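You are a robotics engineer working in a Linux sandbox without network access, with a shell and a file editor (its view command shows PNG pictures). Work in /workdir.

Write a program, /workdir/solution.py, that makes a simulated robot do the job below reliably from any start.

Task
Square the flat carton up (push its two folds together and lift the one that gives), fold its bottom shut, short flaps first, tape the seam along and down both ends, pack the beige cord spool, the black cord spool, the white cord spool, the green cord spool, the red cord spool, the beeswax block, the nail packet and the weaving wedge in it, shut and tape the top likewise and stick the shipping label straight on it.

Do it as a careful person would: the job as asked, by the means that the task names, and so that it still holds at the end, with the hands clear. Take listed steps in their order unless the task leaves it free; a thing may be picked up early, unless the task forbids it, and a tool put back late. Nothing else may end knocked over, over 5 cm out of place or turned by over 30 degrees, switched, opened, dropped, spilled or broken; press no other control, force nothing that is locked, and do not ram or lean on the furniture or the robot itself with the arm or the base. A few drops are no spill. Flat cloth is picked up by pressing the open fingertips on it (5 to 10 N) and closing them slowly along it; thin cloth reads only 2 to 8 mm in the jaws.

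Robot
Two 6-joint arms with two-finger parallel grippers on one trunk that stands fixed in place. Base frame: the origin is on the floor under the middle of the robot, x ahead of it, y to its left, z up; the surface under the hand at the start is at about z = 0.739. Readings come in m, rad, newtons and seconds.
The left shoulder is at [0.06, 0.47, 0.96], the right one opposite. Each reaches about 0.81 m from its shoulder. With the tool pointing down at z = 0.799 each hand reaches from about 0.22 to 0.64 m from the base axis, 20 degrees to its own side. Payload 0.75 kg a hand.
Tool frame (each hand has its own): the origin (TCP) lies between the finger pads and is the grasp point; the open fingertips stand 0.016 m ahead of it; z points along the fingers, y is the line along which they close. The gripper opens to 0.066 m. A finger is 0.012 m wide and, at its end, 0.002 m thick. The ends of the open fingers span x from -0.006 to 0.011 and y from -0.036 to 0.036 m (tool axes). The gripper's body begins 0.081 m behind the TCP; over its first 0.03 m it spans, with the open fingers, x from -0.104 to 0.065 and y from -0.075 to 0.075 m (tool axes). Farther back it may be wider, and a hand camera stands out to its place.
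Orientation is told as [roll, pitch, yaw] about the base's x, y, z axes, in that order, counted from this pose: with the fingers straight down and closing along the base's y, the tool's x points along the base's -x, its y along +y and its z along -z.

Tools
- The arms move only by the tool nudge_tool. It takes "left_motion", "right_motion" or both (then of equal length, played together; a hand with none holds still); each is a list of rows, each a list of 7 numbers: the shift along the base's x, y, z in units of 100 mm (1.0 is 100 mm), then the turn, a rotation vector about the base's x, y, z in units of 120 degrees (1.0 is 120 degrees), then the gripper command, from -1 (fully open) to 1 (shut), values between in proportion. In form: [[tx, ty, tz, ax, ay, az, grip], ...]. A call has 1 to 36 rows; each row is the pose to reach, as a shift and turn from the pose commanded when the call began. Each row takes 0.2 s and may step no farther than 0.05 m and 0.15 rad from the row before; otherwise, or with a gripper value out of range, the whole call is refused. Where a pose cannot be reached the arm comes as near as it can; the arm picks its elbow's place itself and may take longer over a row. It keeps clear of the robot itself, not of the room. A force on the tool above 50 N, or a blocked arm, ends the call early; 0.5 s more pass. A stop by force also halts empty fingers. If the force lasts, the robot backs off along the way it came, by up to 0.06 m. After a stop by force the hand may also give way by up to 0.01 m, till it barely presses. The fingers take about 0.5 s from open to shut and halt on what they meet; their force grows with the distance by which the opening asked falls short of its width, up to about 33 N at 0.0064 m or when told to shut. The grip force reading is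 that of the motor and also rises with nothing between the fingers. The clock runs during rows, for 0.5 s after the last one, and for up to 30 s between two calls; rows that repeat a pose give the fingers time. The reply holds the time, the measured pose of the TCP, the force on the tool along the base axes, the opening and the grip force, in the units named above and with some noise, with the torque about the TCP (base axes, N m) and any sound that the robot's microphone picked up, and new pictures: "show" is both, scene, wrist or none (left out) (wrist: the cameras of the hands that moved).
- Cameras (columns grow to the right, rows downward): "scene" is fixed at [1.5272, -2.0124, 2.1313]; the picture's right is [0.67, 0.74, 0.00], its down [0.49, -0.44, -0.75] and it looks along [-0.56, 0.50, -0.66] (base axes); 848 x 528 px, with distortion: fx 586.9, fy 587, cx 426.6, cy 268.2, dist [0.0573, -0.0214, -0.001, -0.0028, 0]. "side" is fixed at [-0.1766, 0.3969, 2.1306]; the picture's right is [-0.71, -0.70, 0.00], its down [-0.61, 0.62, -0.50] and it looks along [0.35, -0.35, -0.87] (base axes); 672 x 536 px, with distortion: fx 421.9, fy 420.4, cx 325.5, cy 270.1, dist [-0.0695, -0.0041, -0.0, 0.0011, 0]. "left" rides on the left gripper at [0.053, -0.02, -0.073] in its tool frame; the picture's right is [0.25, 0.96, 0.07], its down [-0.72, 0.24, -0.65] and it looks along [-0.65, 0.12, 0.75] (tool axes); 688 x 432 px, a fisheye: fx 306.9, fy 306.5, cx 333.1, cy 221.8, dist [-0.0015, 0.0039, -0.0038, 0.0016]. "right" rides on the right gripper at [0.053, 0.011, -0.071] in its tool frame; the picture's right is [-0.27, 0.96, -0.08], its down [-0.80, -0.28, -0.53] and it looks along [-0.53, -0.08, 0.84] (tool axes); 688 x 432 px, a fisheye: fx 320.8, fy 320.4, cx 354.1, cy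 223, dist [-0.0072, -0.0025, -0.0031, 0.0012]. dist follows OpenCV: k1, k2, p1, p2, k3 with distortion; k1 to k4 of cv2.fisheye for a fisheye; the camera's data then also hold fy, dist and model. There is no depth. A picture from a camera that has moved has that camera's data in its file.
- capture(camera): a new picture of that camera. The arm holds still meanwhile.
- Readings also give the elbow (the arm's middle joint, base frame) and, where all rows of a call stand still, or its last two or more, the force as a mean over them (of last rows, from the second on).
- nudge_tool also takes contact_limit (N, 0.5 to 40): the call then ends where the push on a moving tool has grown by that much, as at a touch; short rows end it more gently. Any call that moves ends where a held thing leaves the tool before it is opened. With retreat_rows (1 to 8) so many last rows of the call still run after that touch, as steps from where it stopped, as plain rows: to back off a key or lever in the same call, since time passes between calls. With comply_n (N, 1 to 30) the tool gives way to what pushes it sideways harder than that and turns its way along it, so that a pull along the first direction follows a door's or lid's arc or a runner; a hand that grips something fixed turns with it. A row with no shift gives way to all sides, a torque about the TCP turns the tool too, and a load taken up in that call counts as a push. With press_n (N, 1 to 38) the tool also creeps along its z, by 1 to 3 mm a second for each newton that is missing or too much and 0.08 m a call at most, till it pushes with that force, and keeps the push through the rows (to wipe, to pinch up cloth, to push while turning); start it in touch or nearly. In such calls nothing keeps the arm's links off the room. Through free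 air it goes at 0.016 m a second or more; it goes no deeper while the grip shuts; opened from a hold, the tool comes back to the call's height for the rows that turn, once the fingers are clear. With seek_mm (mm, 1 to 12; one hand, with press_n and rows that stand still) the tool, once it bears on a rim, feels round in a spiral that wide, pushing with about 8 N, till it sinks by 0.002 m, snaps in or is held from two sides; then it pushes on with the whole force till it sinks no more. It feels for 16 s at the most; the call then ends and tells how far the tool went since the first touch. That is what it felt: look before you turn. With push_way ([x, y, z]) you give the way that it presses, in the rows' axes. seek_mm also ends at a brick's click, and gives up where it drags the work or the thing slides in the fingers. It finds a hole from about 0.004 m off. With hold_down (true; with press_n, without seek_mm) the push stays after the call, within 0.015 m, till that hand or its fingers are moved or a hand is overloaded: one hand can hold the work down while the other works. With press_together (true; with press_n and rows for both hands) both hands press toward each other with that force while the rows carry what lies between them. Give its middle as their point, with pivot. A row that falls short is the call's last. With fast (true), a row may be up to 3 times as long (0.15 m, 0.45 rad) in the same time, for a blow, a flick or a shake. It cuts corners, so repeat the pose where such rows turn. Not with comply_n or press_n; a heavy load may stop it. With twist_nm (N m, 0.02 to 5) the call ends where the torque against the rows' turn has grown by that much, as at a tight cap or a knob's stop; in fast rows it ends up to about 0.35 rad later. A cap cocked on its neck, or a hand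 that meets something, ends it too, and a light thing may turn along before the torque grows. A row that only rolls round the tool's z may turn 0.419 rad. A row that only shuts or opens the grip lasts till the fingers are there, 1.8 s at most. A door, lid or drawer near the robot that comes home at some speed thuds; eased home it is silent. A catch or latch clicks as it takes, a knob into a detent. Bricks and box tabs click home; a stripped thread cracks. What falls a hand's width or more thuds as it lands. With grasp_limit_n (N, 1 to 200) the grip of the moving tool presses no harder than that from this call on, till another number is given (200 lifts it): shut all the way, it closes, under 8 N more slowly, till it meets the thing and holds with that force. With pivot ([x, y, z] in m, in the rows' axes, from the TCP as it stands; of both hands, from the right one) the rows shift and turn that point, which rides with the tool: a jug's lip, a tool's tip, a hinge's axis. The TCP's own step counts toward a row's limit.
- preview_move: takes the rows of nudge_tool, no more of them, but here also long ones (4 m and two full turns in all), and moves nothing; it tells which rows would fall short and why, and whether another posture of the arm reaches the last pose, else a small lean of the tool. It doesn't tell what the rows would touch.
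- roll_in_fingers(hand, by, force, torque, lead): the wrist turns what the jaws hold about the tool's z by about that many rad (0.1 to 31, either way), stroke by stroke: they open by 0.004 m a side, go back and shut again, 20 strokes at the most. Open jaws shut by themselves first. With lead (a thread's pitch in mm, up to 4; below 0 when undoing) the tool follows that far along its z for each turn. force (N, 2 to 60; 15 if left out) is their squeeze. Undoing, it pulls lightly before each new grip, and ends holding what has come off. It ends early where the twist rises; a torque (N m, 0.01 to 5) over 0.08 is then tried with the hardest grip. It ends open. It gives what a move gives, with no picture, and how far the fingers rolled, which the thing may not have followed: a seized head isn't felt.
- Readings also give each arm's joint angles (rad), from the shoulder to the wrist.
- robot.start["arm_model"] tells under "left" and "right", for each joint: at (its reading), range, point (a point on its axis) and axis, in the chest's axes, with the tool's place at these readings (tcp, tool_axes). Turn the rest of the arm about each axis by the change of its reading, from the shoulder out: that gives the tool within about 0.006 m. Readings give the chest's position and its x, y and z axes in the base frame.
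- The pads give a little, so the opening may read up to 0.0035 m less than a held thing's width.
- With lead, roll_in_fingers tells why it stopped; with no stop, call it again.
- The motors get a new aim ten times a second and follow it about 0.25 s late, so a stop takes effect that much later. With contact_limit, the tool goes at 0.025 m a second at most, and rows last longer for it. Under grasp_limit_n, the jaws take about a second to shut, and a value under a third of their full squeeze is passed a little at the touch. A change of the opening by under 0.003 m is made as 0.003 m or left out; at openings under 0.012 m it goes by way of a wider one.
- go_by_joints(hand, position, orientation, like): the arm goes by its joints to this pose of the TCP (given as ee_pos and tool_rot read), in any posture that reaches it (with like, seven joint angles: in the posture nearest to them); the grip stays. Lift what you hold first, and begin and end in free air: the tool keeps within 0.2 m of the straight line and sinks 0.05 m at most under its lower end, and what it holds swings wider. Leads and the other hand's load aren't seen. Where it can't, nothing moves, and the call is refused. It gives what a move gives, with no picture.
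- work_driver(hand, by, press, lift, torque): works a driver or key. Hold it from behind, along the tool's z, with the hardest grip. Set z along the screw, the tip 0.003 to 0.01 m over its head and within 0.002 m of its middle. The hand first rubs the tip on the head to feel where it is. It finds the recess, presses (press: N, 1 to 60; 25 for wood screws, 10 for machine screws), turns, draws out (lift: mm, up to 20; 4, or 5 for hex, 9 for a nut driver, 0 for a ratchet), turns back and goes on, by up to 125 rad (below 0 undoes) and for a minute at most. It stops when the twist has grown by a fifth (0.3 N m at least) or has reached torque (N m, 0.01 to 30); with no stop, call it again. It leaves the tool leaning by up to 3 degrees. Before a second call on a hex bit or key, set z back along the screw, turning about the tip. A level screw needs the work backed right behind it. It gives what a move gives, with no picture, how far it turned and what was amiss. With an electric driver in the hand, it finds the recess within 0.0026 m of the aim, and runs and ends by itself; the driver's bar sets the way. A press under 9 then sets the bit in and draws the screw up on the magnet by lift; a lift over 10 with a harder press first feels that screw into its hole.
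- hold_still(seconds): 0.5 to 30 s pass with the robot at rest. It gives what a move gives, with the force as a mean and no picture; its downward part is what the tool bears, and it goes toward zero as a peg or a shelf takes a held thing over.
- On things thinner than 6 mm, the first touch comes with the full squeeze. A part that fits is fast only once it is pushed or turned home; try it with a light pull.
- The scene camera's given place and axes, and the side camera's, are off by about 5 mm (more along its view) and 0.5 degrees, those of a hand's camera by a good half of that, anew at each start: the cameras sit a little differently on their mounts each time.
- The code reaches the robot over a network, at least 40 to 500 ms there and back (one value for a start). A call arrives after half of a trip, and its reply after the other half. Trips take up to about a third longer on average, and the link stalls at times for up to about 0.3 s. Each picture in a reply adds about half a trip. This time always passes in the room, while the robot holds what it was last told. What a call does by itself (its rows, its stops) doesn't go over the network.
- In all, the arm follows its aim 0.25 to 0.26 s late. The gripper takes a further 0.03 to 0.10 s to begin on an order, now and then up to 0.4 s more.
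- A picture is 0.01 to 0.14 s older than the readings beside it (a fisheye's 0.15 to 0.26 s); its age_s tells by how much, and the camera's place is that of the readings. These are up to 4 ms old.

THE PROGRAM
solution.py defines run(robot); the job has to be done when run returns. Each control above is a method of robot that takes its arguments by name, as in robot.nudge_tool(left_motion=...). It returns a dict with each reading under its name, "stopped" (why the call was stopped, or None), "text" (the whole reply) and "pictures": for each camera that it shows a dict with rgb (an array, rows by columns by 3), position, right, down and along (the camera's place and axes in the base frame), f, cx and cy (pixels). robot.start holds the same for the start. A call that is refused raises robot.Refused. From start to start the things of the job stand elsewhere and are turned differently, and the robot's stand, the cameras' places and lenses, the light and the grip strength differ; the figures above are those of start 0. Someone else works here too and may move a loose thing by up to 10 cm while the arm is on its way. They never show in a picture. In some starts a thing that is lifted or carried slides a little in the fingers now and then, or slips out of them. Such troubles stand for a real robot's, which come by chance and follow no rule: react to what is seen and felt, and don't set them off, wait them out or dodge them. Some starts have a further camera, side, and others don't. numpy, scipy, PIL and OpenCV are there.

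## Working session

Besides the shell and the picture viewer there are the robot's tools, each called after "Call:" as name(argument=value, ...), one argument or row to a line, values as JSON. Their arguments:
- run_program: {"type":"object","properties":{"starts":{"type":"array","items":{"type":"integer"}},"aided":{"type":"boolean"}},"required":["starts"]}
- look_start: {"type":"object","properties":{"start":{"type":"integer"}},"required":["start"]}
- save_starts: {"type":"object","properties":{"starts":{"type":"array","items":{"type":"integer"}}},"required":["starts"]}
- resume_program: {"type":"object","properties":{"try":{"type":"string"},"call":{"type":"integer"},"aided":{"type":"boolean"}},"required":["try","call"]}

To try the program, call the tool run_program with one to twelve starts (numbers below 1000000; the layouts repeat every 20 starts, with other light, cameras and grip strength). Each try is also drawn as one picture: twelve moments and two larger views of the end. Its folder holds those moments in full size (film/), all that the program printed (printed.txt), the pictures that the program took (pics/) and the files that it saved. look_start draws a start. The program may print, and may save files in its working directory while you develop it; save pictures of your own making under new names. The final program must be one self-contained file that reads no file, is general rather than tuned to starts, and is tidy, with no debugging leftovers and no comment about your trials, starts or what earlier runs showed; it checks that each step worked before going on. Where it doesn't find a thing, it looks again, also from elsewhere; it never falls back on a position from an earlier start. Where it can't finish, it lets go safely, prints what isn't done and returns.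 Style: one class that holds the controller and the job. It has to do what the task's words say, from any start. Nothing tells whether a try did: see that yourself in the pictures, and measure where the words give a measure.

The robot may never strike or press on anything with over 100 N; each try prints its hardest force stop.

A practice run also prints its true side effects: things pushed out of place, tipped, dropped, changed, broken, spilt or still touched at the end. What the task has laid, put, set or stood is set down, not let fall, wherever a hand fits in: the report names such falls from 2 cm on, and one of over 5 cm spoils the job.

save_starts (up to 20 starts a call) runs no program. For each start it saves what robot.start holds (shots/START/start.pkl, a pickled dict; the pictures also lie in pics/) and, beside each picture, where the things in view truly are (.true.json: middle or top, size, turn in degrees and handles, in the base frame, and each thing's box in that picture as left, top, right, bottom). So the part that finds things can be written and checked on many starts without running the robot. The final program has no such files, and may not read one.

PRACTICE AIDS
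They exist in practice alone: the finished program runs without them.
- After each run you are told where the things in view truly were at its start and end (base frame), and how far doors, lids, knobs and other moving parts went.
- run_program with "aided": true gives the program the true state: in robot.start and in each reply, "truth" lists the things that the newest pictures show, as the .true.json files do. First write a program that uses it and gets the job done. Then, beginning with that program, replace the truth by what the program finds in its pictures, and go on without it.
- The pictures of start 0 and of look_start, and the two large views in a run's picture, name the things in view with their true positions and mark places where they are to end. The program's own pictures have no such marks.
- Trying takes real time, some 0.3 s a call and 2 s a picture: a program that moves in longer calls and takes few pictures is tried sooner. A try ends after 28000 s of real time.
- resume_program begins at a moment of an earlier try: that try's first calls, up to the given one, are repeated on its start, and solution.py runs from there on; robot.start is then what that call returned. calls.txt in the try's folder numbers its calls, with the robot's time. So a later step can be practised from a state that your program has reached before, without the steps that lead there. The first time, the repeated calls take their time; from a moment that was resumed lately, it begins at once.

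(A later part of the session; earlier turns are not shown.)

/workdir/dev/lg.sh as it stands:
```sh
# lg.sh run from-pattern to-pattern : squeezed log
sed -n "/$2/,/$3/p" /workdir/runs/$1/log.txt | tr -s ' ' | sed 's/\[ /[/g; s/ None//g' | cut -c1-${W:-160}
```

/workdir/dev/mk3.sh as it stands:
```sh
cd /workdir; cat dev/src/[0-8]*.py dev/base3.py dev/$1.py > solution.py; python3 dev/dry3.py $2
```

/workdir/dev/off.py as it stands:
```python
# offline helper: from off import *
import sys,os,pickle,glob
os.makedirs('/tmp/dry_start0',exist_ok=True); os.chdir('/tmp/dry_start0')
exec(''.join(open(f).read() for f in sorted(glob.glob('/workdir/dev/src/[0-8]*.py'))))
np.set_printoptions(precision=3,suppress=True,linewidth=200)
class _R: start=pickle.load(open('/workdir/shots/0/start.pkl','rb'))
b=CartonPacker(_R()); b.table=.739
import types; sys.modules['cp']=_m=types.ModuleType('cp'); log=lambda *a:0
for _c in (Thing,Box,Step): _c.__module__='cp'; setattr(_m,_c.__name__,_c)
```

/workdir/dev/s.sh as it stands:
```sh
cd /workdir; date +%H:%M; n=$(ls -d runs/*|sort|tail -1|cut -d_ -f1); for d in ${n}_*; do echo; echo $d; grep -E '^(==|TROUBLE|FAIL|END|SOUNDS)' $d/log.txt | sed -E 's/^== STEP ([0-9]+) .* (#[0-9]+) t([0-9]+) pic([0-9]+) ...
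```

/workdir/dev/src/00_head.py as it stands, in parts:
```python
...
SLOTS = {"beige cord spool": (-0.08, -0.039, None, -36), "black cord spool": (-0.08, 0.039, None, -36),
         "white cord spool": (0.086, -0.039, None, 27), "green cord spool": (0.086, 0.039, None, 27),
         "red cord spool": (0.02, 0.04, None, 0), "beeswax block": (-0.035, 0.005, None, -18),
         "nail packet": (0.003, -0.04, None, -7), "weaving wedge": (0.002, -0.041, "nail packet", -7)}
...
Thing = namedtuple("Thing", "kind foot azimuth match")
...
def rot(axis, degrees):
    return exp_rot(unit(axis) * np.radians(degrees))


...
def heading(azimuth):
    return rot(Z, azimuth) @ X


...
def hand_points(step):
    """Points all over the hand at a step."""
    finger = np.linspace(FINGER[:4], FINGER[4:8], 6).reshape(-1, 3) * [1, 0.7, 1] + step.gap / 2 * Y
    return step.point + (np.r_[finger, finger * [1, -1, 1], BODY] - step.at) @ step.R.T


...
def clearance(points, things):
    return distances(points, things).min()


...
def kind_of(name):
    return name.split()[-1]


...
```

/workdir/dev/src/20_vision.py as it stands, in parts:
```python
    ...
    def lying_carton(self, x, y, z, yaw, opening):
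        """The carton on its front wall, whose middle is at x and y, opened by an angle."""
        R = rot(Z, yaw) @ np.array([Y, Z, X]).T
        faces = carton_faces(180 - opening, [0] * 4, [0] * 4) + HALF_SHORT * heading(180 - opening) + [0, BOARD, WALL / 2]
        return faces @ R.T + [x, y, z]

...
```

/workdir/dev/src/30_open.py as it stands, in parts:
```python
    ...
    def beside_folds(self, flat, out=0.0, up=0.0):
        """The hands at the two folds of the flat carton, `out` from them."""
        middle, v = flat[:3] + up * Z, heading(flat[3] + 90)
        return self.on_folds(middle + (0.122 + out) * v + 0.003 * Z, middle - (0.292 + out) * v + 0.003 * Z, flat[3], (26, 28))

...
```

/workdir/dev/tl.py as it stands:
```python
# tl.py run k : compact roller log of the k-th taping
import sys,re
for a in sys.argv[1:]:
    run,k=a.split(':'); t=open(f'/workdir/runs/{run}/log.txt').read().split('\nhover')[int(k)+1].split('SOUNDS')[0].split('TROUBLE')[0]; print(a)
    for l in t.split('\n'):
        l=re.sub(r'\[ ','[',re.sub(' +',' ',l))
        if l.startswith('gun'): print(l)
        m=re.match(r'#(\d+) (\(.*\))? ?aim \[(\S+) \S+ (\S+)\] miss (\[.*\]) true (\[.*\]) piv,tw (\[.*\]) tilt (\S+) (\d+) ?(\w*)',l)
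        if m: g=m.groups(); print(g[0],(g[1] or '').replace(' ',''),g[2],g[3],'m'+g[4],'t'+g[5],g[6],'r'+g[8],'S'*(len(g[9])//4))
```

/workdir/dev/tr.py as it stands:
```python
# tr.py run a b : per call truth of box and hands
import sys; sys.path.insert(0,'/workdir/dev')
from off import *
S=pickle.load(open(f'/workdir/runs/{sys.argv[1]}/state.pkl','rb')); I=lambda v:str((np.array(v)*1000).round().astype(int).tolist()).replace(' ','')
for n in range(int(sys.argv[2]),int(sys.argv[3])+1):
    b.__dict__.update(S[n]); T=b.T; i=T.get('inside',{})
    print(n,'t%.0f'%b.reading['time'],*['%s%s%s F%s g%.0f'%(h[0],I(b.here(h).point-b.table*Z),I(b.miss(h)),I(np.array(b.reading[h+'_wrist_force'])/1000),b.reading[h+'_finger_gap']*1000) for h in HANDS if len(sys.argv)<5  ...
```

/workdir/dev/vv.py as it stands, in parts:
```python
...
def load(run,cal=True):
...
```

```bash
cd /workdir && ls runs/078_start30/pics | grep png | tail -32 | tr '\n' ' '; tail -95 runs/078_start30/calls.txt | awk '{printf "%s:%s%s ", $1, substr($4,1,3), (NF>4?"*":"")}'; echo; cat $(ls runs/078_start30/pics/*.json | tail -1) | tr -d ' \n' | cut -c1-400; cat dev/mont.py
```

```text
366_right.png 369_right.png 375_left.png 391_left.png 407_left.png 422_left.png 438_left.png 453_left.png 469_left.png 485_left.png 499_left.png 502_left.png 505_right.png 508_right.png 517_left.png 520_left.png 523_right.png 526_right.png 537_right.png 540_right.png 554_left.png 557_left.png 560_right.png 563_right.png 589_left.png 592_left.png 595_right.png 598_right.png 607_left.png 610_left.png 613_right.png 616_right.png 478:nud 479:nud 480:nud 481:hol 482:cap 483:nud 484:hol 485:cap 486:nud 487:go_ 488:go_ 489:nud 490:nud 491:nud 492:go_ 493:nud 494:nud 495:nud 496:go_ 497:nud 498:hol 499:cap 500:nud 501:hol 502:cap 503:nud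 504:hol 505:cap 506:nud 507:hol 508:cap 509:nud 510:nud 511:nud 512:go_ 513:go_ 514:nud 515:nud 516:nud 517:go_ 518:nud 519:nud 520:nud 521:go_ 522:go_ 523:nud 524:nud 525:nud 526:go_ 527:nud 528:nud 529:nud 530:go_ 531:nud 532:hol 533:cap 534:nud 535:hol 536:cap 537:nud 538:hol 539:cap 540:nud 541:hol 542:cap 543:nud 544:nud 545:nud 546:nud 547:nud 548:nud 549:hol 550:cap 551:nud 552:hol 553:cap 554:nud 555:hol 556:cap 557:nud 558:hol 559:cap 560:nud 561:nud 562:nud 563:go_ 564:go_ 565:nud 566:nud 567:nud 568:go_ 569:nud 570:nud 571:nud 572:go_ 
{"position":[0.4424,-0.2598,1.2421],"right":[0.9075,-0.2174,-0.3593],"down":[-0.3573,-0.8493,-0.3886],"along":[-0.2207,0.481,-0.8485],"f":341.4,"cx":351.2,"cy":211.5,"fy":340.9,"dist":[-0.0254,-0.0193,-0.0038,0.0009],"model":"fisheye","age_s":0.213}
import sys,cv2,numpy as np
out=sys.argv[1]; cols=int(sys.argv[2]); sc=float(sys.argv[3]); fs=sys.argv[4:]
ims=[]
for f in fs:
    crop=None
    if ':' in f: f,c=f.split(':'); crop=list(map(int,c.split(',')))
    im=cv2.imread(f)
    if crop: im=im[crop[1]:crop[3],crop[0]:crop[2]]
    im=cv2.resize(im,None,fx=sc,fy=sc,interpolation=cv2.INTER_CUBIC if sc>1 else cv2.INTER_AREA)
    cv2.putText(im,f.split('/')[-1][:-4],(3,13),0,.45,(0,255,255),1); ims.append(im)
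H=max(i.shape[0] for i in ims);W=max(i.shape[1] for i in ims)
R=-(-len(ims)//cols); M=np.zeros((R*H,cols*W,3),np.uint8)
for k,i in enumerate(ims): M[k//cols*H:k//cols*H+i.shape[0],k%cols*W:k%cols*W+i.shape[1]]=i
cv2.imwrite(out,M)
```

```bash
cd /workdir && P=runs/078_start30/pics; python3 dev/mont.py /tmp/m.png 3 .6 $P/526_right.png $P/537_right.png $P/540_right.png $P/557_left.png $P/560_right.png $P/563_right.png; sed -n '470,512p' runs/078_start30/calls.txt | awk '{printf "%s:%s:%s ", $1, $2, substr($4,1,3)}'
```

```text
470:1137.5:nud 471:1138.6:hol 472:1138.7:cap 473:1147.6:nud 474:1149.7:nud 475:1154.7:nud 476:1156.2:nud 477:1159.0:nud 478:1163.0:nud 479:1165.4:nud 480:1168.5:nud 481:1169.7:hol 482:1169.7:cap 483:1173.0:nud 484:1174.1:hol 485:1174.2:cap 486:1178.7:nud 487:1179.4:go_ 488:1180.2:go_ 489:1181.3:nud 490:1183.7:nud 491:1189.1:nud 492:1189.9:go_ 493:1191.0:nud 494:1193.2:nud 495:1198.6:nud 496:1199.3:go_ 497:1202.5:nud 498:1203.7:hol 499:1203.7:cap 500:1206.9:nud 501:1208.1:hol 502:1208.1:cap 503:1211.5:nud 504:1212.6:hol 505:1212.7:cap 506:1215.9:nud 507:1217.1:hol 508:1217.1:cap 509:1225.8:nud 510:1231.2:nud 511:1233.8:nud 512:1234.6:go_ 
```

View /tmp/m.png

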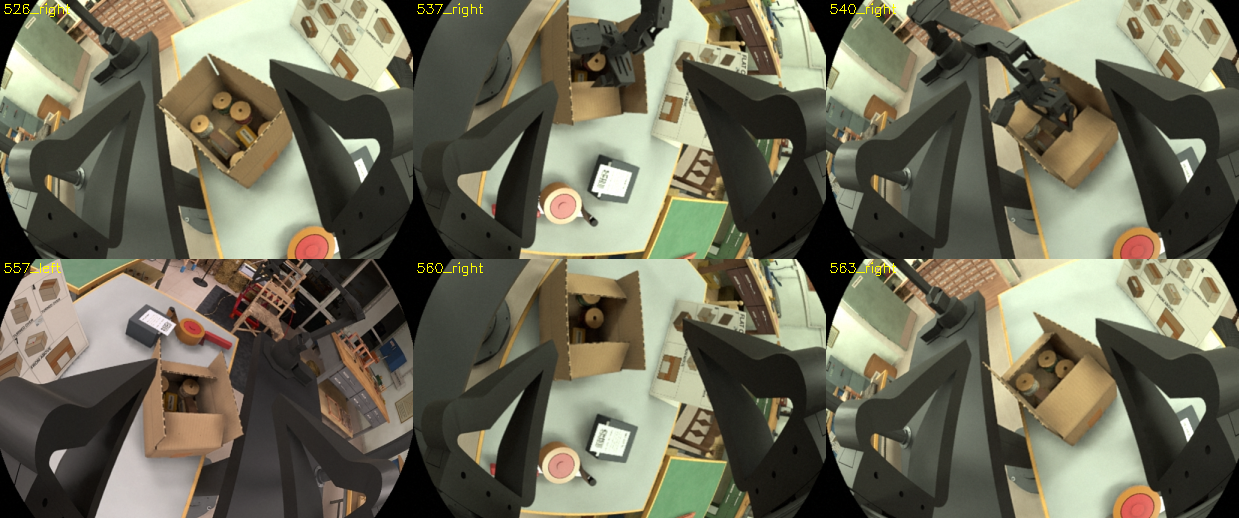

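```bash
cd /workdir && sh dev/mk3.sh f19
```

```text
dry END 0
```

Call:
run_program(
  starts=[29,30],
  aided=true,
)

```text
start 29: the program ran to its end; ended at 1938 s after 816 calls; force stops 0; side effects: none; picture: runs/079_start29/film.png
truly, at the start (base frame, m): flat carton middle [0.423, 0.137, 0.739], turned -85.0 degrees; beige cord spool middle [0.469, 0.463, 0.76], turned -79.0 degrees; flat carton inside top [0.378, 0.133, 0.826], turned -85.0 degrees; black cord spool middle [0.366, 0.366, 0.76], turned -18.0 degrees; white cord spool middle [0.279, 0.354, 0.76], turned 27.0 degrees; green cord spool middle [0.259, 0.475, 0.76], turned 78.0 degrees; red cord spool middle [0.374, 0.445, 0.76], turned 101.0 degrees; beeswax block middle [0.48, 0.358, 0.75], turned -82.0 degrees; nail packet middle [0.577, 0.457, 0.754], turned -105.0 degrees; weaving wedge middle [0.544, 0.328, 0.748], turned -80.0 degrees; shipping label middle [0.602, -0.235, 0.813], turned -85.0 degrees; flat carton back bottom flap middle [0.342, -0.04, 0.749], turned to 0.0 degrees (shut 90.0, open 0.0); flat carton front bottom flap middle [0.329, 0.129, 0.739], turned to 0.0 degrees (shut 90.0, open 0.0); flat carton left bottom flap middle [0.33, 0.165, 0.746], turned to 0.0 degrees (shut 90.0, open 0.0); flat carton back wall middle [0.436, -0.033, 0.749], turned to 178.0 degrees (shut 90.0, open 0.0); flat carton left wall middle [0.42, 0.172, 0.746], turned to 2.0 degrees (shut 90.0, open 0.0)
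truly, at the end (base frame, m): flat carton middle [0.443, 0.069, 0.79], turned -37.0 degrees; beige cord spool middle [0.428, -0.084, 0.767], turned -148.0 degrees; flat carton inside top [0.391, -0.001, 0.745], turned -37.0 degrees; black cord spool middle [0.482, -0.014, 0.767], turned -80.0 degrees; white cord spool middle [0.298, 0.018, 0.767], turned 27.0 degrees; green cord spool middle [0.346, 0.09, 0.767], turned 37.0 degrees; red cord spool middle [0.408, 0.052, 0.766], turned 57.0 degrees; beeswax block middle [0.423, -0.016, 0.757], turned -43.0 degrees; nail packet middle [0.362, -0.038, 0.759], turned 144.0 degrees; weaving wedge middle [0.37, -0.04, 0.785], turned -39.0 degrees; shipping label middle [0.602, -0.235, 0.813], turned -85.0 degrees; red tape gun middle [0.467, -0.364, 0.766], turned 15.0 degrees
truly, parts that move: flat carton back bottom flap turns from 90 (shut) to 0 (open) degrees: 0 at the start, 0 to 90.3 on the way, 90 at the end; flat carton front bottom flap turns from 90 (shut) to 0 (open) degrees: 0 at the start, 0 to 90.3 on the way, 90 at the end; flat carton left bottom flap turns from 90 (shut) to 0 (open) degrees: 0 at the start, 0 to 97.5 on the way, 89.7 at the end; flat carton back wall turns from 90 (shut) to 0 (open) degrees: 178 at the start, 45 to 178 on the way, 90.7 at the end; flat carton left wall turns from 90 (shut) to 0 (open) degrees: 2 at the start, 2 to 135 on the way, 89.3 at the end; flat carton right bottom flap turns from 90 (shut) to 0 (open) degrees: -0 at the start, -0 to 97.1 on the way, 89.7 at the end; flat carton back top flap turns from 90 (shut) to 0 (open) degrees: 0 at the start, 0 to 90.3 on the way, 52.3 at the end; flat carton front top flap turns from 90 (shut) to 0 (open) degrees: 0 at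 the start, -0.8 to 90.3 on the way, 52.3 at the end

start 30: the program ran to its end; ended at 2347 s after 985 calls; force stops 0; side effects: none; picture: runs/079_start30/film.png
truly, at the start (base frame, m): flat carton middle [0.421, 0.127, 0.74], turned -89.0 degrees; beige cord spool middle [0.479, 0.467, 0.761], turned -77.0 degrees; flat carton inside top [0.377, 0.126, 0.827], turned -89.0 degrees; black cord spool middle [0.396, 0.337, 0.761], turned -78.0 degrees; white cord spool middle [0.279, 0.426, 0.761], turned -5.0 degrees; green cord spool middle [0.381, 0.427, 0.761], turned 43.0 degrees; red cord spool middle [0.304, 0.358, 0.761], turned 94.0 degrees; beeswax block middle [0.501, 0.351, 0.75], turned -89.0 degrees; nail packet middle [0.592, 0.419, 0.753], turned -74.0 degrees; weaving wedge middle [0.57, 0.318, 0.749], turned -63.0 degrees; shipping label middle [0.576, -0.256, 0.814], turned -89.0 degrees; flat carton back bottom flap middle [0.33, -0.044, 0.75], turned to 0.0 degrees (shut 90.0, open 0.0); flat carton front bottom flap middle [0.328, 0.126, 0.74], turned to 0.0 degrees (shut 90.0, open 0.0); flat carton left bottom flap middle [0.331, 0.161, 0.747], turned to 0.0 degrees (shut 90.0, open 0.0); flat carton back wall middle [0.423, -0.043, 0.75], turned to 178.0 degrees (shut 90.0, open 0.0); flat carton left wall middle [0.421, 0.162, 0.747], turned to 2.0 degrees (shut 90.0, open 0.0)
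truly, at the end (base frame, m): beige cord spool middle [0.375, -0.113, 0.769], turned 175.0 degrees; flat carton inside top [0.387, -0.017, 0.746], turned -69.0 degrees; black cord spool middle [0.469, -0.077, 0.769], turned -160.0 degrees; white cord spool middle [0.308, 0.051, 0.769], turned -8.0 degrees; green cord spool middle [0.394, 0.083, 0.769], turned 0.0 degrees; red cord spool middle [0.425, 0.025, 0.767], turned 60.0 degrees; beeswax block middle [0.412, -0.051, 0.757], turned -66.0 degrees; nail packet middle [0.345, -0.036, 0.76], turned 113.0 degrees; weaving wedge middle [0.347, -0.041, 0.786], turned -63.0 degrees; shipping label middle [0.354, -0.035, 0.844], turned 22.0 degrees; flat carton left top flap middle [0.359, 0.056, 0.838], turned to 89.9 degrees (shut 90.0, open 0.0); flat carton back top flap middle [0.347, -0.033, 0.842], turned to 90.2 degrees (shut 90.0, open 0.0); flat carton right top flap middle [0.416, -0.09, 0.838], turned to 89.9 degrees (shut 90.0, open 0.0); flat carton left wall middle [0.343, 0.096, 0.791], turned to 90.0 degrees (shut 90.0, open 0.0); flat carton back wall middle [0.307, -0.049, 0.791], turned to 90.0 degrees (shut 90.0, open 0.0); flat carton front top flap middle [0.428, -0.001, 0.842], turned to 90.1 degrees (shut 90.0, open 0.0)
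truly, parts that move: flat carton back bottom flap turns from 90 (shut) to 0 (open) degrees: 0 at the start, -0.1 to 90.3 on the way, 90 at the end; flat carton front bottom flap turns from 90 (shut) to 0 (open) degrees: 0 at the start, 0 to 90.3 on the way, 90 at the end; flat carton left bottom flap turns from 90 (shut) to 0 (open) degrees: 0 at the start, 0 to 97.9 on the way, 89.7 at the end; flat carton back wall turns from 90 (shut) to 0 (open) degrees: 178 at the start, 45 to 178 on the way, 90 at the end; flat carton left wall turns from 90 (shut) to 0 (open) degrees: 2 at the start, 2 to 135 on the way, 90 at the end; flat carton right bottom flap turns from 90 (shut) to 0 (open) degrees: -0 at the start, -0 to 98.8 on the way, 89.7 at the end; flat carton back top flap turns from 90 (shut) to 0 (open) degrees: 0 at the start, 0 to 90.3 on the way, 90.2 at the end; flat carton front top flap turns from 90 (shut) to 0 (open) degrees: 0 at the start, -0.4 to 90.3 on the way, 90.1 at the end
```

```bash
cd /workdir && sh dev/s.sh; echo; for s in 29 30; do sh dev/lg.sh 079_start$s 'STEP 13' 'STEP 14' | head -24; done
```

```text
19:57

runs/079_start29
S0#1p0 S1#90p26 S2#160p36 S3#197p42 SOUNDS r snap S4#312p64 S5#351p72 S6#370p74 S7#387p76 S8#404p78 S9#421p80 S10#438p82 S11#455p84 S12#472p86 S13#489p88 S14#555p102 TROUBLE #604 tape 1116 tape_seam 1093 lay_tape 1054 Troublethe tape does not stick to the wall TROUBLE #668 tape 1116 tape_seam 1093 lay_tape 1054 Troublethe tape does not stick to the wall TROUBLE #732 tape 1116 tape_seam 1093 lay_tape 1054 Troublethe tape does not stick to the wall TROUBLE #796 tape 1116 tape_seam 1093 lay_tape 1054 Troublethe tape does not stick to the wall END 816 
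runs/079_start30
S0#1p0 S1#90p26 S2#136p32 S3#173p38 SOUNDS  snap S4#287p60 S5#326p68 S6#345p70 S7#362p72 S8#379p74 S9#396p76 S10#413p78 S11#430p80 S12#447p82 S13#464p84 TROUBLE #507 fold 817 fold_short_flaps 851 Troublethe short flaps are not held down S14#566p104 SOUNDS  snap TROUBLE #644 tape 1123 Troublethe tape does not run along the seam and down both ends SOUNDS  snap TROUBLE #727 tape 1123 Troublethe tape does not run along the seam and down both ends SOUNDS  snap TROUBLE #810 tape 1123 Troublethe tape does not run along the seam and down both ends SOUNDS  snap S15#947p166 END 985 
== STEP 13 fold the top #489 t1165 pic88
box [0.368, 0.056, 119.463, 89.823, 2.877, 1.665, 0.882, 1.298] 0.86
#501 L654 l [-1 1 0] r [0 -1 0] 90 [0.367, 0.055, 0.745] -61.0 bT=1 fT=-1 lT=1
box [0.383, -0.015, 117.236, 89.896, 2.124, 1.765, 1.155, 1.427] 0.8
#518 L654 l [1 1 -1] r [0 0 0] 90 [0.381, -0.014, 0.745] -63.0 bT=1 fT=-1 lT=1
#523 L845 l [0 3 -2] r [4 -4 -1] 90 [0.381, -0.014, 0.745] -63.0 bT=1 fT=-1 lT=41 rT=36
#524 L846 l [0 -1 1] r [1 1 0] 90 [0.381, -0.014, 0.745] -63.0 fT=-1 lT=96 rT=96
box [0.384, -0.012, 116.717, 90.956, 95.267, 0.57, 95.0, 2.633] 0.71
#531 L654 l [0 -1 1] r [0 -1 -1] 90 [0.381, -0.014, 0.745] -63.0 bT=1 fT=-1 lT=96 rT=96
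#533 L873 l [0 -1 1] r [-1 0 -3] 90 [0.382, -0.014, 0.745] -63.0 bT=41 fT=-1 lT=96 rT=96
#534 L875 l [-1 0 -5] r [0 1 -2] 90 [0.382, -0.014, 0.745] -63.0 bT=42 fT=-1 lT=86 rT=87
#535 L876 l [-1 1 -5] r [0 0 -5] 90 [0.382, -0.014, 0.745] -63.0 bT=88 fT=-1
#538 L883 l [-1 -1 -1] r [0 0 -6] 90 [0.382, -0.014, 0.745] -63.0 bT=88 fT=50
#539 L884 l [-2 -1 -3] r [1 0 2] 90 [0.382, -0.014, 0.745] -63.0 bT=51 fT=51 lT=88 rT=88
#540 L885 l [14 7 3] r [2 -3 1] 90 [0.381, -0.014, 0.745] -63.0 bT=78 fT=86
#541 L886 l [14 6 3] r [2 -3 1] 90 [0.381, -0.014, 0.745] -63.0 bT=79 fT=88
#542 L887 l [0 0 -5] r [2 -3 1] 90 [0.381, -0.014, 0.745] -63.0 bT=51 fT=50 lT=88 rT=88
box [0.383, -0.015, 117.654, 89.927, 95.058, 49.224, 95.508, 48.707] 0.89
#554 L654 l [1 0 -1] r [0 -1 -1] 90 [0.381, -0.014, 0.745] -63.0 bT=51 fT=50 lT=88 rT=88
== STEP 14 tape the top #555 t1358 pic102
== STEP 13 fold the top #464 t1085 pic84
box [0.37, 0.054, 116.857, 89.72, 0.444, 1.046, 1.003, 1.668] 0.9
#476 L654 l [0 -1 -3] r [-1 0 -2] 90 [0.366, 0.055, 0.746] -64.0 bT=1
box [0.383, -0.017, 118.422, 90.175, 1.755, 0.967, 0.85, 2.252] 0.8
#493 L654 l [-1 0 1] r [-1 1 -1] 90 [0.378, -0.016, 0.746] -62.0 bT=1
#498 L845 l [1 3 0] r [8 -8 -3] 90 [0.379, -0.016, 0.746] -62.0 bT=1 lT=38 rT=34
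#499 L846 l [1 -2 -1] r [5 -1 3] 90 [0.379, -0.016, 0.746] -62.0 lT=95 rT=97
box [0.384, -0.016, 118.507, 90.183, 25.365, 0.67, 8.596, 2.712] 0.71
#506 L654 l [1 -2 0] r [1 0 -1] 90 [0.379, -0.016, 0.746] -62.0 bT=1 lT=94 rT=94
TROUBLE #507 [('fold', 817), ('fold_short_flaps', 851)] Trouble('the short flaps are not held down')
box [0.38, -0.012, 118.821, 89.89, 51.144, 0.97, 50.245, 1.347] 0.87
#529 L654 l [-1 0 1] r [0 -2 0] 90 [0.376, -0.011, 0.747] -61.0 bT=1 lT=54 rT=55
#534 L845 l [-1 1 -3] r [-7 6 -2] 90 [0.376, -0.011, 0.747] -61.0 bT=1 lT=54 rT=55
#535 L846 l [0 -1 0] r [0 1 1] 90 [0.376, -0.01, 0.746] -61.0 lT=95 rT=98
box [0.381, -0.011, 118.935, 89.957, 95.389, 0.43, 95.0, 2.388] 0.69
#542 L654 l [0 -1 1] r [0 -1 -1] 90 [0.376, -0.01, 0.746] -61.0 bT=1 lT=95 rT=94
#544 L873 l [0 -1 1] r [0 0 -1] 90 [0.376, -0.01, 0.746] -61.0 bT=43 lT=94 rT=94
#545 L875 l [-1 0 -4] r [-1 1 -1] 90 [0.375, -0.008, 0.746] -61.0 bT=42 lT=86 rT=87
#546 L876 l [-1 0 -4] r [-1 1 -4] 90 [0.375, -0.008, 0.746] -61.0 bT=88 rT=92
#549 L883 l [0 0 0] r [-1 1 -4] 90 [0.375, -0.008, 0.746] -61.0 bT=88 fT=48 rT=92
#550 L884 l [-1 0 0] r [1 0 0] 90 [0.375, -0.008, 0.746] -61.0 bT=51 fT=48 lT=87 rT=88
#551 L885 l [9 2 5] r [1 0 1] 90 [0.366, -0.014, 0.746] -57.0 bT=75 fT=83 rT=89
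#552 L886 l [9 2 3] r [1 0 1] 90 [0.366, -0.014, 0.746] -57.0 bT=76 fT=84
#553 L887 l [-1 1 -4] r [1 0 1] 90 [0.366, -0.014, 0.746] -57.0 bT=51 fT=48 lT=87 rT=88
```

```bash
cd /workdir && python3 dev/tl.py 079_start29:0 079_start29:1 | awk 'NR<11||NR>24'; grep '^tape' runs/079_start30/log.txt | tr -d ' ' | sed 's/\.0//g'; python3 dev/tl.py 079_start30:1 | tail -n +4;  python3 dev/tc.py '079*' >/dev/null; sh dev/lg.sh 079_start29 'STEP 1 ' 'L727'
```

```text
079_start29:0
gun [-2. 1. 1.] [-2. -4. -0.] 0.58
239  -166 40 m[2 0 0] t[-172 15 42] [-3 -2] r0 
240 (-40,) -156 -36 m[-2 0 1] t[-164 3 -37] [-3 -2] r0 
241 (-40,3) -136 -35 m[6 2 -8] t[-139 6 -47] [-4 -3] r0 
242 (-40,5) -130 -35 m[1 1 -9] t[-138 8 -49] [-4 -3] r0 
243 (-40,6.5) -130 -35 m[2 1 -10] t[-138 9 -50] [-5 -3] r1 
244 (-40,3) -130 -1 m[1 1 -7] t[-138 9 -14] [-5 -3] r1 
245 (-40,5) -129 -1 m[1 3 -6] t[-138 11 -13] [-5 -3] r2 
246 (14,) -98 28 m[3 0 -3] t[-104 7 29] [-5 -3] r2 
262 (45,) 160 -30 m[3 0 -1] t[165 7 -27] [-4 0] r1 S
079_start29:1
gun [-0. 2. -0.] [-2. -5. -0.] 0.62
597  -166 40 m[0 0 1] t[-172 13 42] [-4 -2] r1 S
598 (-40,) -156 -36 m[-2 5 16] t[-164 1 -20] [-2 -1] r0 
599 (-40,3) -136 -35 m[-17 5 8] t[-160 5 -30] [-4 -2] r0 
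600 (-40,5) -144 -35 m[-3 6 10] t[-155 -1 -28] [-2 -2] r0 
601 (-40,6.5) -144 -35 m[-2 5 9] t[-154 0 -28] [-2 -2] r0 
602 (-40,8) -144 -35 m[-1 5 9] t[-153 -3 -30] [-1 -2] r0 
603 (-40,10) -144 -35 m[14 8 7] t[-141 -4 -33] [1 -3] r0 
604 (-40,12) -144 -35 m[14 8 7] t[-141 -6 -32] [1 -3] r0 
tape[69,69,68,69,69,70,70,70,70,73,72,72,80,78,55,54]
tape[68,68,69,69,70,72,70,72,72,72,73,76,62,59,51,49]
609 (-40,) -156 -36 m[1 2 3] t[-162 0 -37] [-1 -1] r0 
610 (-40,3) -136 -35 m[4 0 -6] t[-137 -2 -46] [-1 -1] r0 
611 (-40,5) -132 -35 m[2 1 -8] t[-137 -1 -48] [-1 -1] r0 
612 (-40,6.5) -132 -35 m[2 1 -10] t[-138 -1 -50] [-1 -2] r1 
613 (-40,3) -132 -1 m[1 -3 -11] t[-138 -5 -20] [-1 -2] r1 
614 (-40,5) -130 -1 m[1 -2 -12] t[-138 -3 -20] [-1 -2] r1 
615 (-40,6.5) -130 -1 m[0 -1 -11] t[-138 -3 -19] [-1 -2] r2 
616 (14,) -98 28 m[5 0 -2] t[-99 1 23] [-3 -2] r2 
617 (14,0,7) -98 12 m[3 -1 -2] t[-102 1 8] [-3 -2] r3 
618 (14,2,10) -50 10 m[0 0 0] t[-56 -1 7] [-2 -2] r5 
620 (16,2,10) 30 10 m[2 2 0] t[26 -2 7] [-1 -2] r7 
621 (20,1,10) 113 10 m[-7 0 -1] t[97 -3 8] [-2 -3] r9 
622 (62,) 146 -11 m[5 0 0] t[149 -4 -10] [-2 -2] r10 
623 (62,-3) 136 -11 m[2 0 -8] t[135 -5 -19] [-2 -1] r10 
624 (62,-5) 137 -11 m[-1 0 -9] t[136 -4 -21] [-2 -1] r10 
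625 (62,-6.5) 137 -11 m[-2 0 -9] t[136 -2 -22] [-3 0] r10 
626 (62,-8) 137 -11 m[-6 1 -9] t[136 -2 -29] [-2 2] r11 
627 (62,-3) 137 -42 m[-6 4 2] t[136 0 -50] [-2 2] r11 
628 (62,-5) 131 -42 m[-1 0 -6] t[136 -4 -57] [-2 2] r11 
629 (62,-6.5) 131 -42 m[-3 0 -10] t[135 -4 -64] [-2 3] r12 S
630 (53,-5) 131 -42 m[-5 0 -10] t[135 -3 -63] [-2 3] r0 
631 (48,-5) 131 -42 m[-5 0 -8] t[136 -4 -61] [-2 4] r0 
632 (43,-5) 131 -42 m[-5 1 -8] t[138 -3 -60] [-2 4] r0 S
633 (45,) 160 -30 m[7 0 -2] t[177 -4 -42] [-2 3] r0 S
== STEP 1 square the carton up #90 t185 pic26
room [0.4 0.1 0.738 0. ] 0.0057
#94 L698 l [21 33 0] r [3 1 1] 0 [0.379, 0.132, 0.826] -86.0 bW=178 lW=2 rW=2
#95 L699 l [1 -1 -1] r [-2 -2 -4] 0 [0.379, 0.131, 0.826] -86.0 lW=2 rW=2
flat [0.425 0.133 0.738 3.527 2. ] 0.95
room [0.4 0.1 0.738 0. ] 0.0057
#106 L698 l [20 32 0] r [3 1 1] 0 [0.379, 0.13, 0.826] -86.0 bW=178 lW=2 rW=2
#107 L699 l [1 -1 -1] r [-3 -3 -4] 0 [0.38, 0.129, 0.826] -87.0 lW=2 rW=2
flat [0.426 0.132 0.738 2.958 2. ] 0.95
room [0.4 0.1 0.738 0. ] 0.0057
#118 L698 l [22 31 0] r [3 1 1] 0 [0.38, 0.129, 0.826] -87.0 bW=178 lW=2 rW=2
#119 L699 l [1 -1 -1] r [-3 -2 -4] 0 [0.381, 0.128, 0.826] -87.0 lW=2 rW=2
flat [0.427 0.13 0.738 2.31 2. ] 0.95
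#131 L727 l [-1 1 1] r [-1 -1 0] 0 [0.381, 0.128, 0.826] -87.0 lW=2 rW=2
```

View /tmp/m.png

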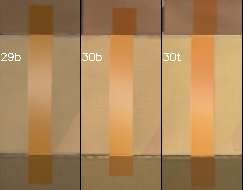

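```bash
cd /workdir && python3 dev/tr.py 079_start29 93 95;python3 dev/tr.py 079_start29 118 118; python3 dev/tr.py 079_start30 94 96; python3 dev/tr.py 077_start24 185 185; for k in 0 2 3 4; do python3 dev/tl.py 079_start30:$k | grep -E '\((20,1|62|53)' | sed -E 's/^[0-9]+ \(([0-9]+),([^)]*)\) \S+ (\S+) .* t\[(\S+) \S+ (\S+)\] \[\S+ (\S+)\] (.*)/\2:\4,\5 \7|/' | tr -d '\n'; echo; done;  python3 dev/tl.py 069_start26:1 | tail -9
```

```text
93 t193 l[422,168,23][-1,-2,0] F[1,-1,2] g15 r[439,-65,23][-3,1,-1] F[0,1,2] g15 [378,133,826] -85.0 0 bW=178 lW=2 rW=2
94 t196 l[400,132,14][21,33,0] F[-12,25,25] g14 r[400,-102,14][3,1,1] F[6,5,0] g15 [379,132,826] -86.0 0 bW=178 lW=2 rW=2
95 t199 l[400,132,21][1,-1,-1] F[1,1,-5] g15 r[400,-102,21][-2,-2,-4] F[3,3,-4] g15 [379,131,826] -86.0 0 lW=2 rW=2
118 t247 l[400,132,14][22,31,0] F[-9,23,24] g13 r[400,-102,14][3,1,1] F[7,6,2] g15 [380,129,826] -87.0 0 bW=178 lW=2 rW=2
94 t191 l[400,147,14][2,1,0] F[5,-3,0] g15 r[400,-87,14][5,2,3] F[6,6,4] g15 [353,116,829] -89.0 1 bW=178 lW=2 rW=2
95 t194 l[400,147,21][-3,1,-3] F[4,-4,-4] g15 r[400,-87,21][-2,-2,-3] F[3,4,-4] g15 [351,115,828] -90.0 1 bW=178 lW=2 rW=2
96 t196 l[400,147,153][-2,1,-2] F[0,0,-3] g15 r[400,-87,153][-1,-3,-3] F[0,0,-4] g15 [351,116,827] -90.0 0 bW=178 lW=2 rW=2
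185 t525 l[400,117,14][-4,-11,4] F[3,-8,3] g15 r[400,-117,14][12,-12,1] F[-4,-11,14] g15 [349,66,821] -87.0 1 bW=178 lW=2
1,10:105,9 r8 |:150,-12 r8 |-3:136,-18 r8 |-5:135,-22 r8 |-6.5:135,-23 r9 |-3:136,-47 r9 |-5:135,-49 r9 |-6.5:135,-51 r10 |-5:136,-54 r0 |
1,10:105,8 r8 |:154,-13 r8 |-3:136,-21 r8 |-5:137,-27 r8 |-6.5:137,-29 r9 |-3:136,-52 r9 |-5:135,-58 r9 |-6.5:136,-64 r10 S|-5:136,-63 r0 |
1,10:110,8 r8 S|:159,-10 r8 S|-3:136,-16 r8 S|-5:136,-20 r8 S|-6.5:136,-21 r8 S|-8:136,-29 r9 S|-3:137,-52 r9 S|-5:136,-60 r9 S|-6.5:135,-59 r10 SS|-5:135,-60 r0 |
1,10:106,7 r10 |:158,-11 r10 |-3:137,-16 r10 |-5:136,-18 r10 |-6.5:136,-22 r11 |-3:137,-46 r11 |-5:136,-50 r12 |-5:137,-54 r0 |
623 (24,1,7) 112 5 m[-1 0 0] t[105 6 9] [-4 -1] r10 
624 (58,) 146 -16 m[4 0 -1] t[149 5 -8] [-4 -1] r10 
625 (58,-3) 136 -16 m[2 0 -10] t[135 7 -18] [-4 -1] r10 
626 (58,-5) 138 -16 m[0 0 -8] t[134 5 -17] [-4 -1] r10 
627 (58,-6.5) 138 -16 m[-3 1 -9] t[136 8 -18] [-5 0] r10 
628 (58,-8) 138 -16 m[-9 2 -10] t[136 9 -28] [-4 4] r11 
629 (58,-8,1) 138 -42 m[-9 4 -3] t[136 12 -47] [-4 3] r11 
630 (48,-8) 138 -42 m[-15 1 -11] t[138 9 -59] [-4 6] r11 S
631 (25,) 166 60 m[0 1 -5] t[180 9 55] [-5 6] r11 S
```

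```bash
cd /workdir && cat > /tmp/t.py <<'E'
import sys,json; sys.path.insert(0,'/workdir/dev')
from off import *
L={}
for st in range(20):
    T={}
    for f in glob.glob(f'/workdir/shots/{st}/pics/*.true.json')+glob.glob(f'/workdir/shots/{st}/*.true.json'):
        J=json.load(open(f)); T.update({t['name']:t for t in (J if isinstance(J,list) else J['things'])})
    L[st]=T
for d in sorted(glob.glob('/workdir/runs/069*')+glob.glob('/workdir/runs/079*')):
    T={}
    for c,o,r in pickle.load(open(d+'/log.pkl','rb'))[0][:26]: T.update({t['name']:t for t in r['truth']})
    L[int(d.split('start')[1])]=T
O={}
for st,T in L.items():
    c=T['flat carton']; z=c['centre'][2]-.002; b.table=z; flat=np.array([*c['centre'][:2],z,c['yaw']+90]); F=lambda t:np.r_[t['centre'][:2],z]
    G=[Thing(kind_of(n),F(T[n]),T[n]['yaw'],1) for n in SLOTS if n in T]; l=T['shipping label']; lab=Thing('label',F(l),l['yaw']+90,1); W=[lab,lab._replace(kind='feeder',foot=lab.foot+.026*heading(lab.azimuth))]
    g=T.get('red tape gun')
    if g and g.get('handles'): h=Thing('handle',np.r_[g['handles'][0][:2],z],g['yaw'],1); W=[W[0],h,W[1],h._replace(kind='roll',foot=h.foot+rot(Z,h.azimuth)@[.127,.023,0])]
    O[st]=(flat,[tuple(t) for t in W+G])
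    r=[clearance(hand_points(s),G+W) for s in b.beside_folds(flat,.01)]; e=b.lying_carton(*flat,2).reshape(-1,3)
    print(st,(flat[[0,1,3]]*[100,100,1]).round().astype(int),(np.array(r)*1000).round().astype(int),'edge%.0f'%(1000*clearance(e,G)),'feeder',(W[-2 if len(W)>2 else -1].foot[:2]*1000).round().astype(int),int(lab.azimuth),end=' | ')
pickle.dump(O,open('/workdir/dev/obs2.pkl','wb'))
E
python3 /tmp/t.py | tr -s ' ' | sed 's/\[ /[/g'
```

```text
0 [44 10 -3] [23 8] edge61 feeder [591 -293] -3 | 1 [41 15 7] [11 60] edge18 feeder [730 -251] 24 | 2 [43 14 5] [7 8] edge54 feeder [642 -232] 5 | 3 [46 10 -7] [5 56] edge14 feeder [661 -282] -11 | 4 [46 7 -18] [8 144] edge34 feeder [704 -287] -22 | 5 [45 10 -3] [11 8] edge52 feeder [602 -294] -3 | 6 [43 10 -8] [-16 8] edge11 feeder [509 -306] -11 | 7 [45 7 -6] [4 8] edge25 feeder [583 -335] -6 | 8 [46 7 -4] [11 8] edge18 feeder [609 -326] -4 | 9 [42 14 5] [11 8] edge15 feeder [628 -233] 5 | 10 [42 13 1] [4 8] edge36 feeder [602 -256] 1 | 11 [44 10 1] [11 8] edge6 feeder [629 -284] 1 | 12 [42 9 -1] [11 8] edge42 feeder [592 -302] -1 | 13 [46 7 -5] [11 8] edge30 feeder [604 -326] -5 | 14 [45 8 -4] [10 8] edge58 feeder [601 -320] -4 | 15 [42 14 4] [11 8] edge46 feeder [627 -233] 4 | 16 [43 13 1] [11 8] edge42 feeder [609 -253] 1 | 17 [45 10 2] [11 8] edge31 feeder [636 -277] 2 | 18 [43 8 -2] [4 8] edge43 feeder [593 -311] -2 | 19 [43 10 -2] [11 8] edge41 feeder [586 -293] -2 | 20 [44 10 -3] [23 8] edge61 feeder [591 -293] -3 | 21 [41 15 7] [11 26] edge18 feeder [730 -251] 24 | 23 [46 10 -7] [5 13] edge14 feeder [661 -282] -11 | 24 [46 7 -18] [8 74] edge34 feeder [704 -287] -22 | 26 [43 10 -8] [-16 8] edge11 feeder [509 -306] -11 | 28 [46 7 -4] [11 8] edge18 feeder [608 -326] -4 | 29 [42 14 5] [11 8] edge15 feeder [628 -233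] 5 | 30 [42 13 1] [4 8] edge36 feeder [602 -256] 1 | 
```

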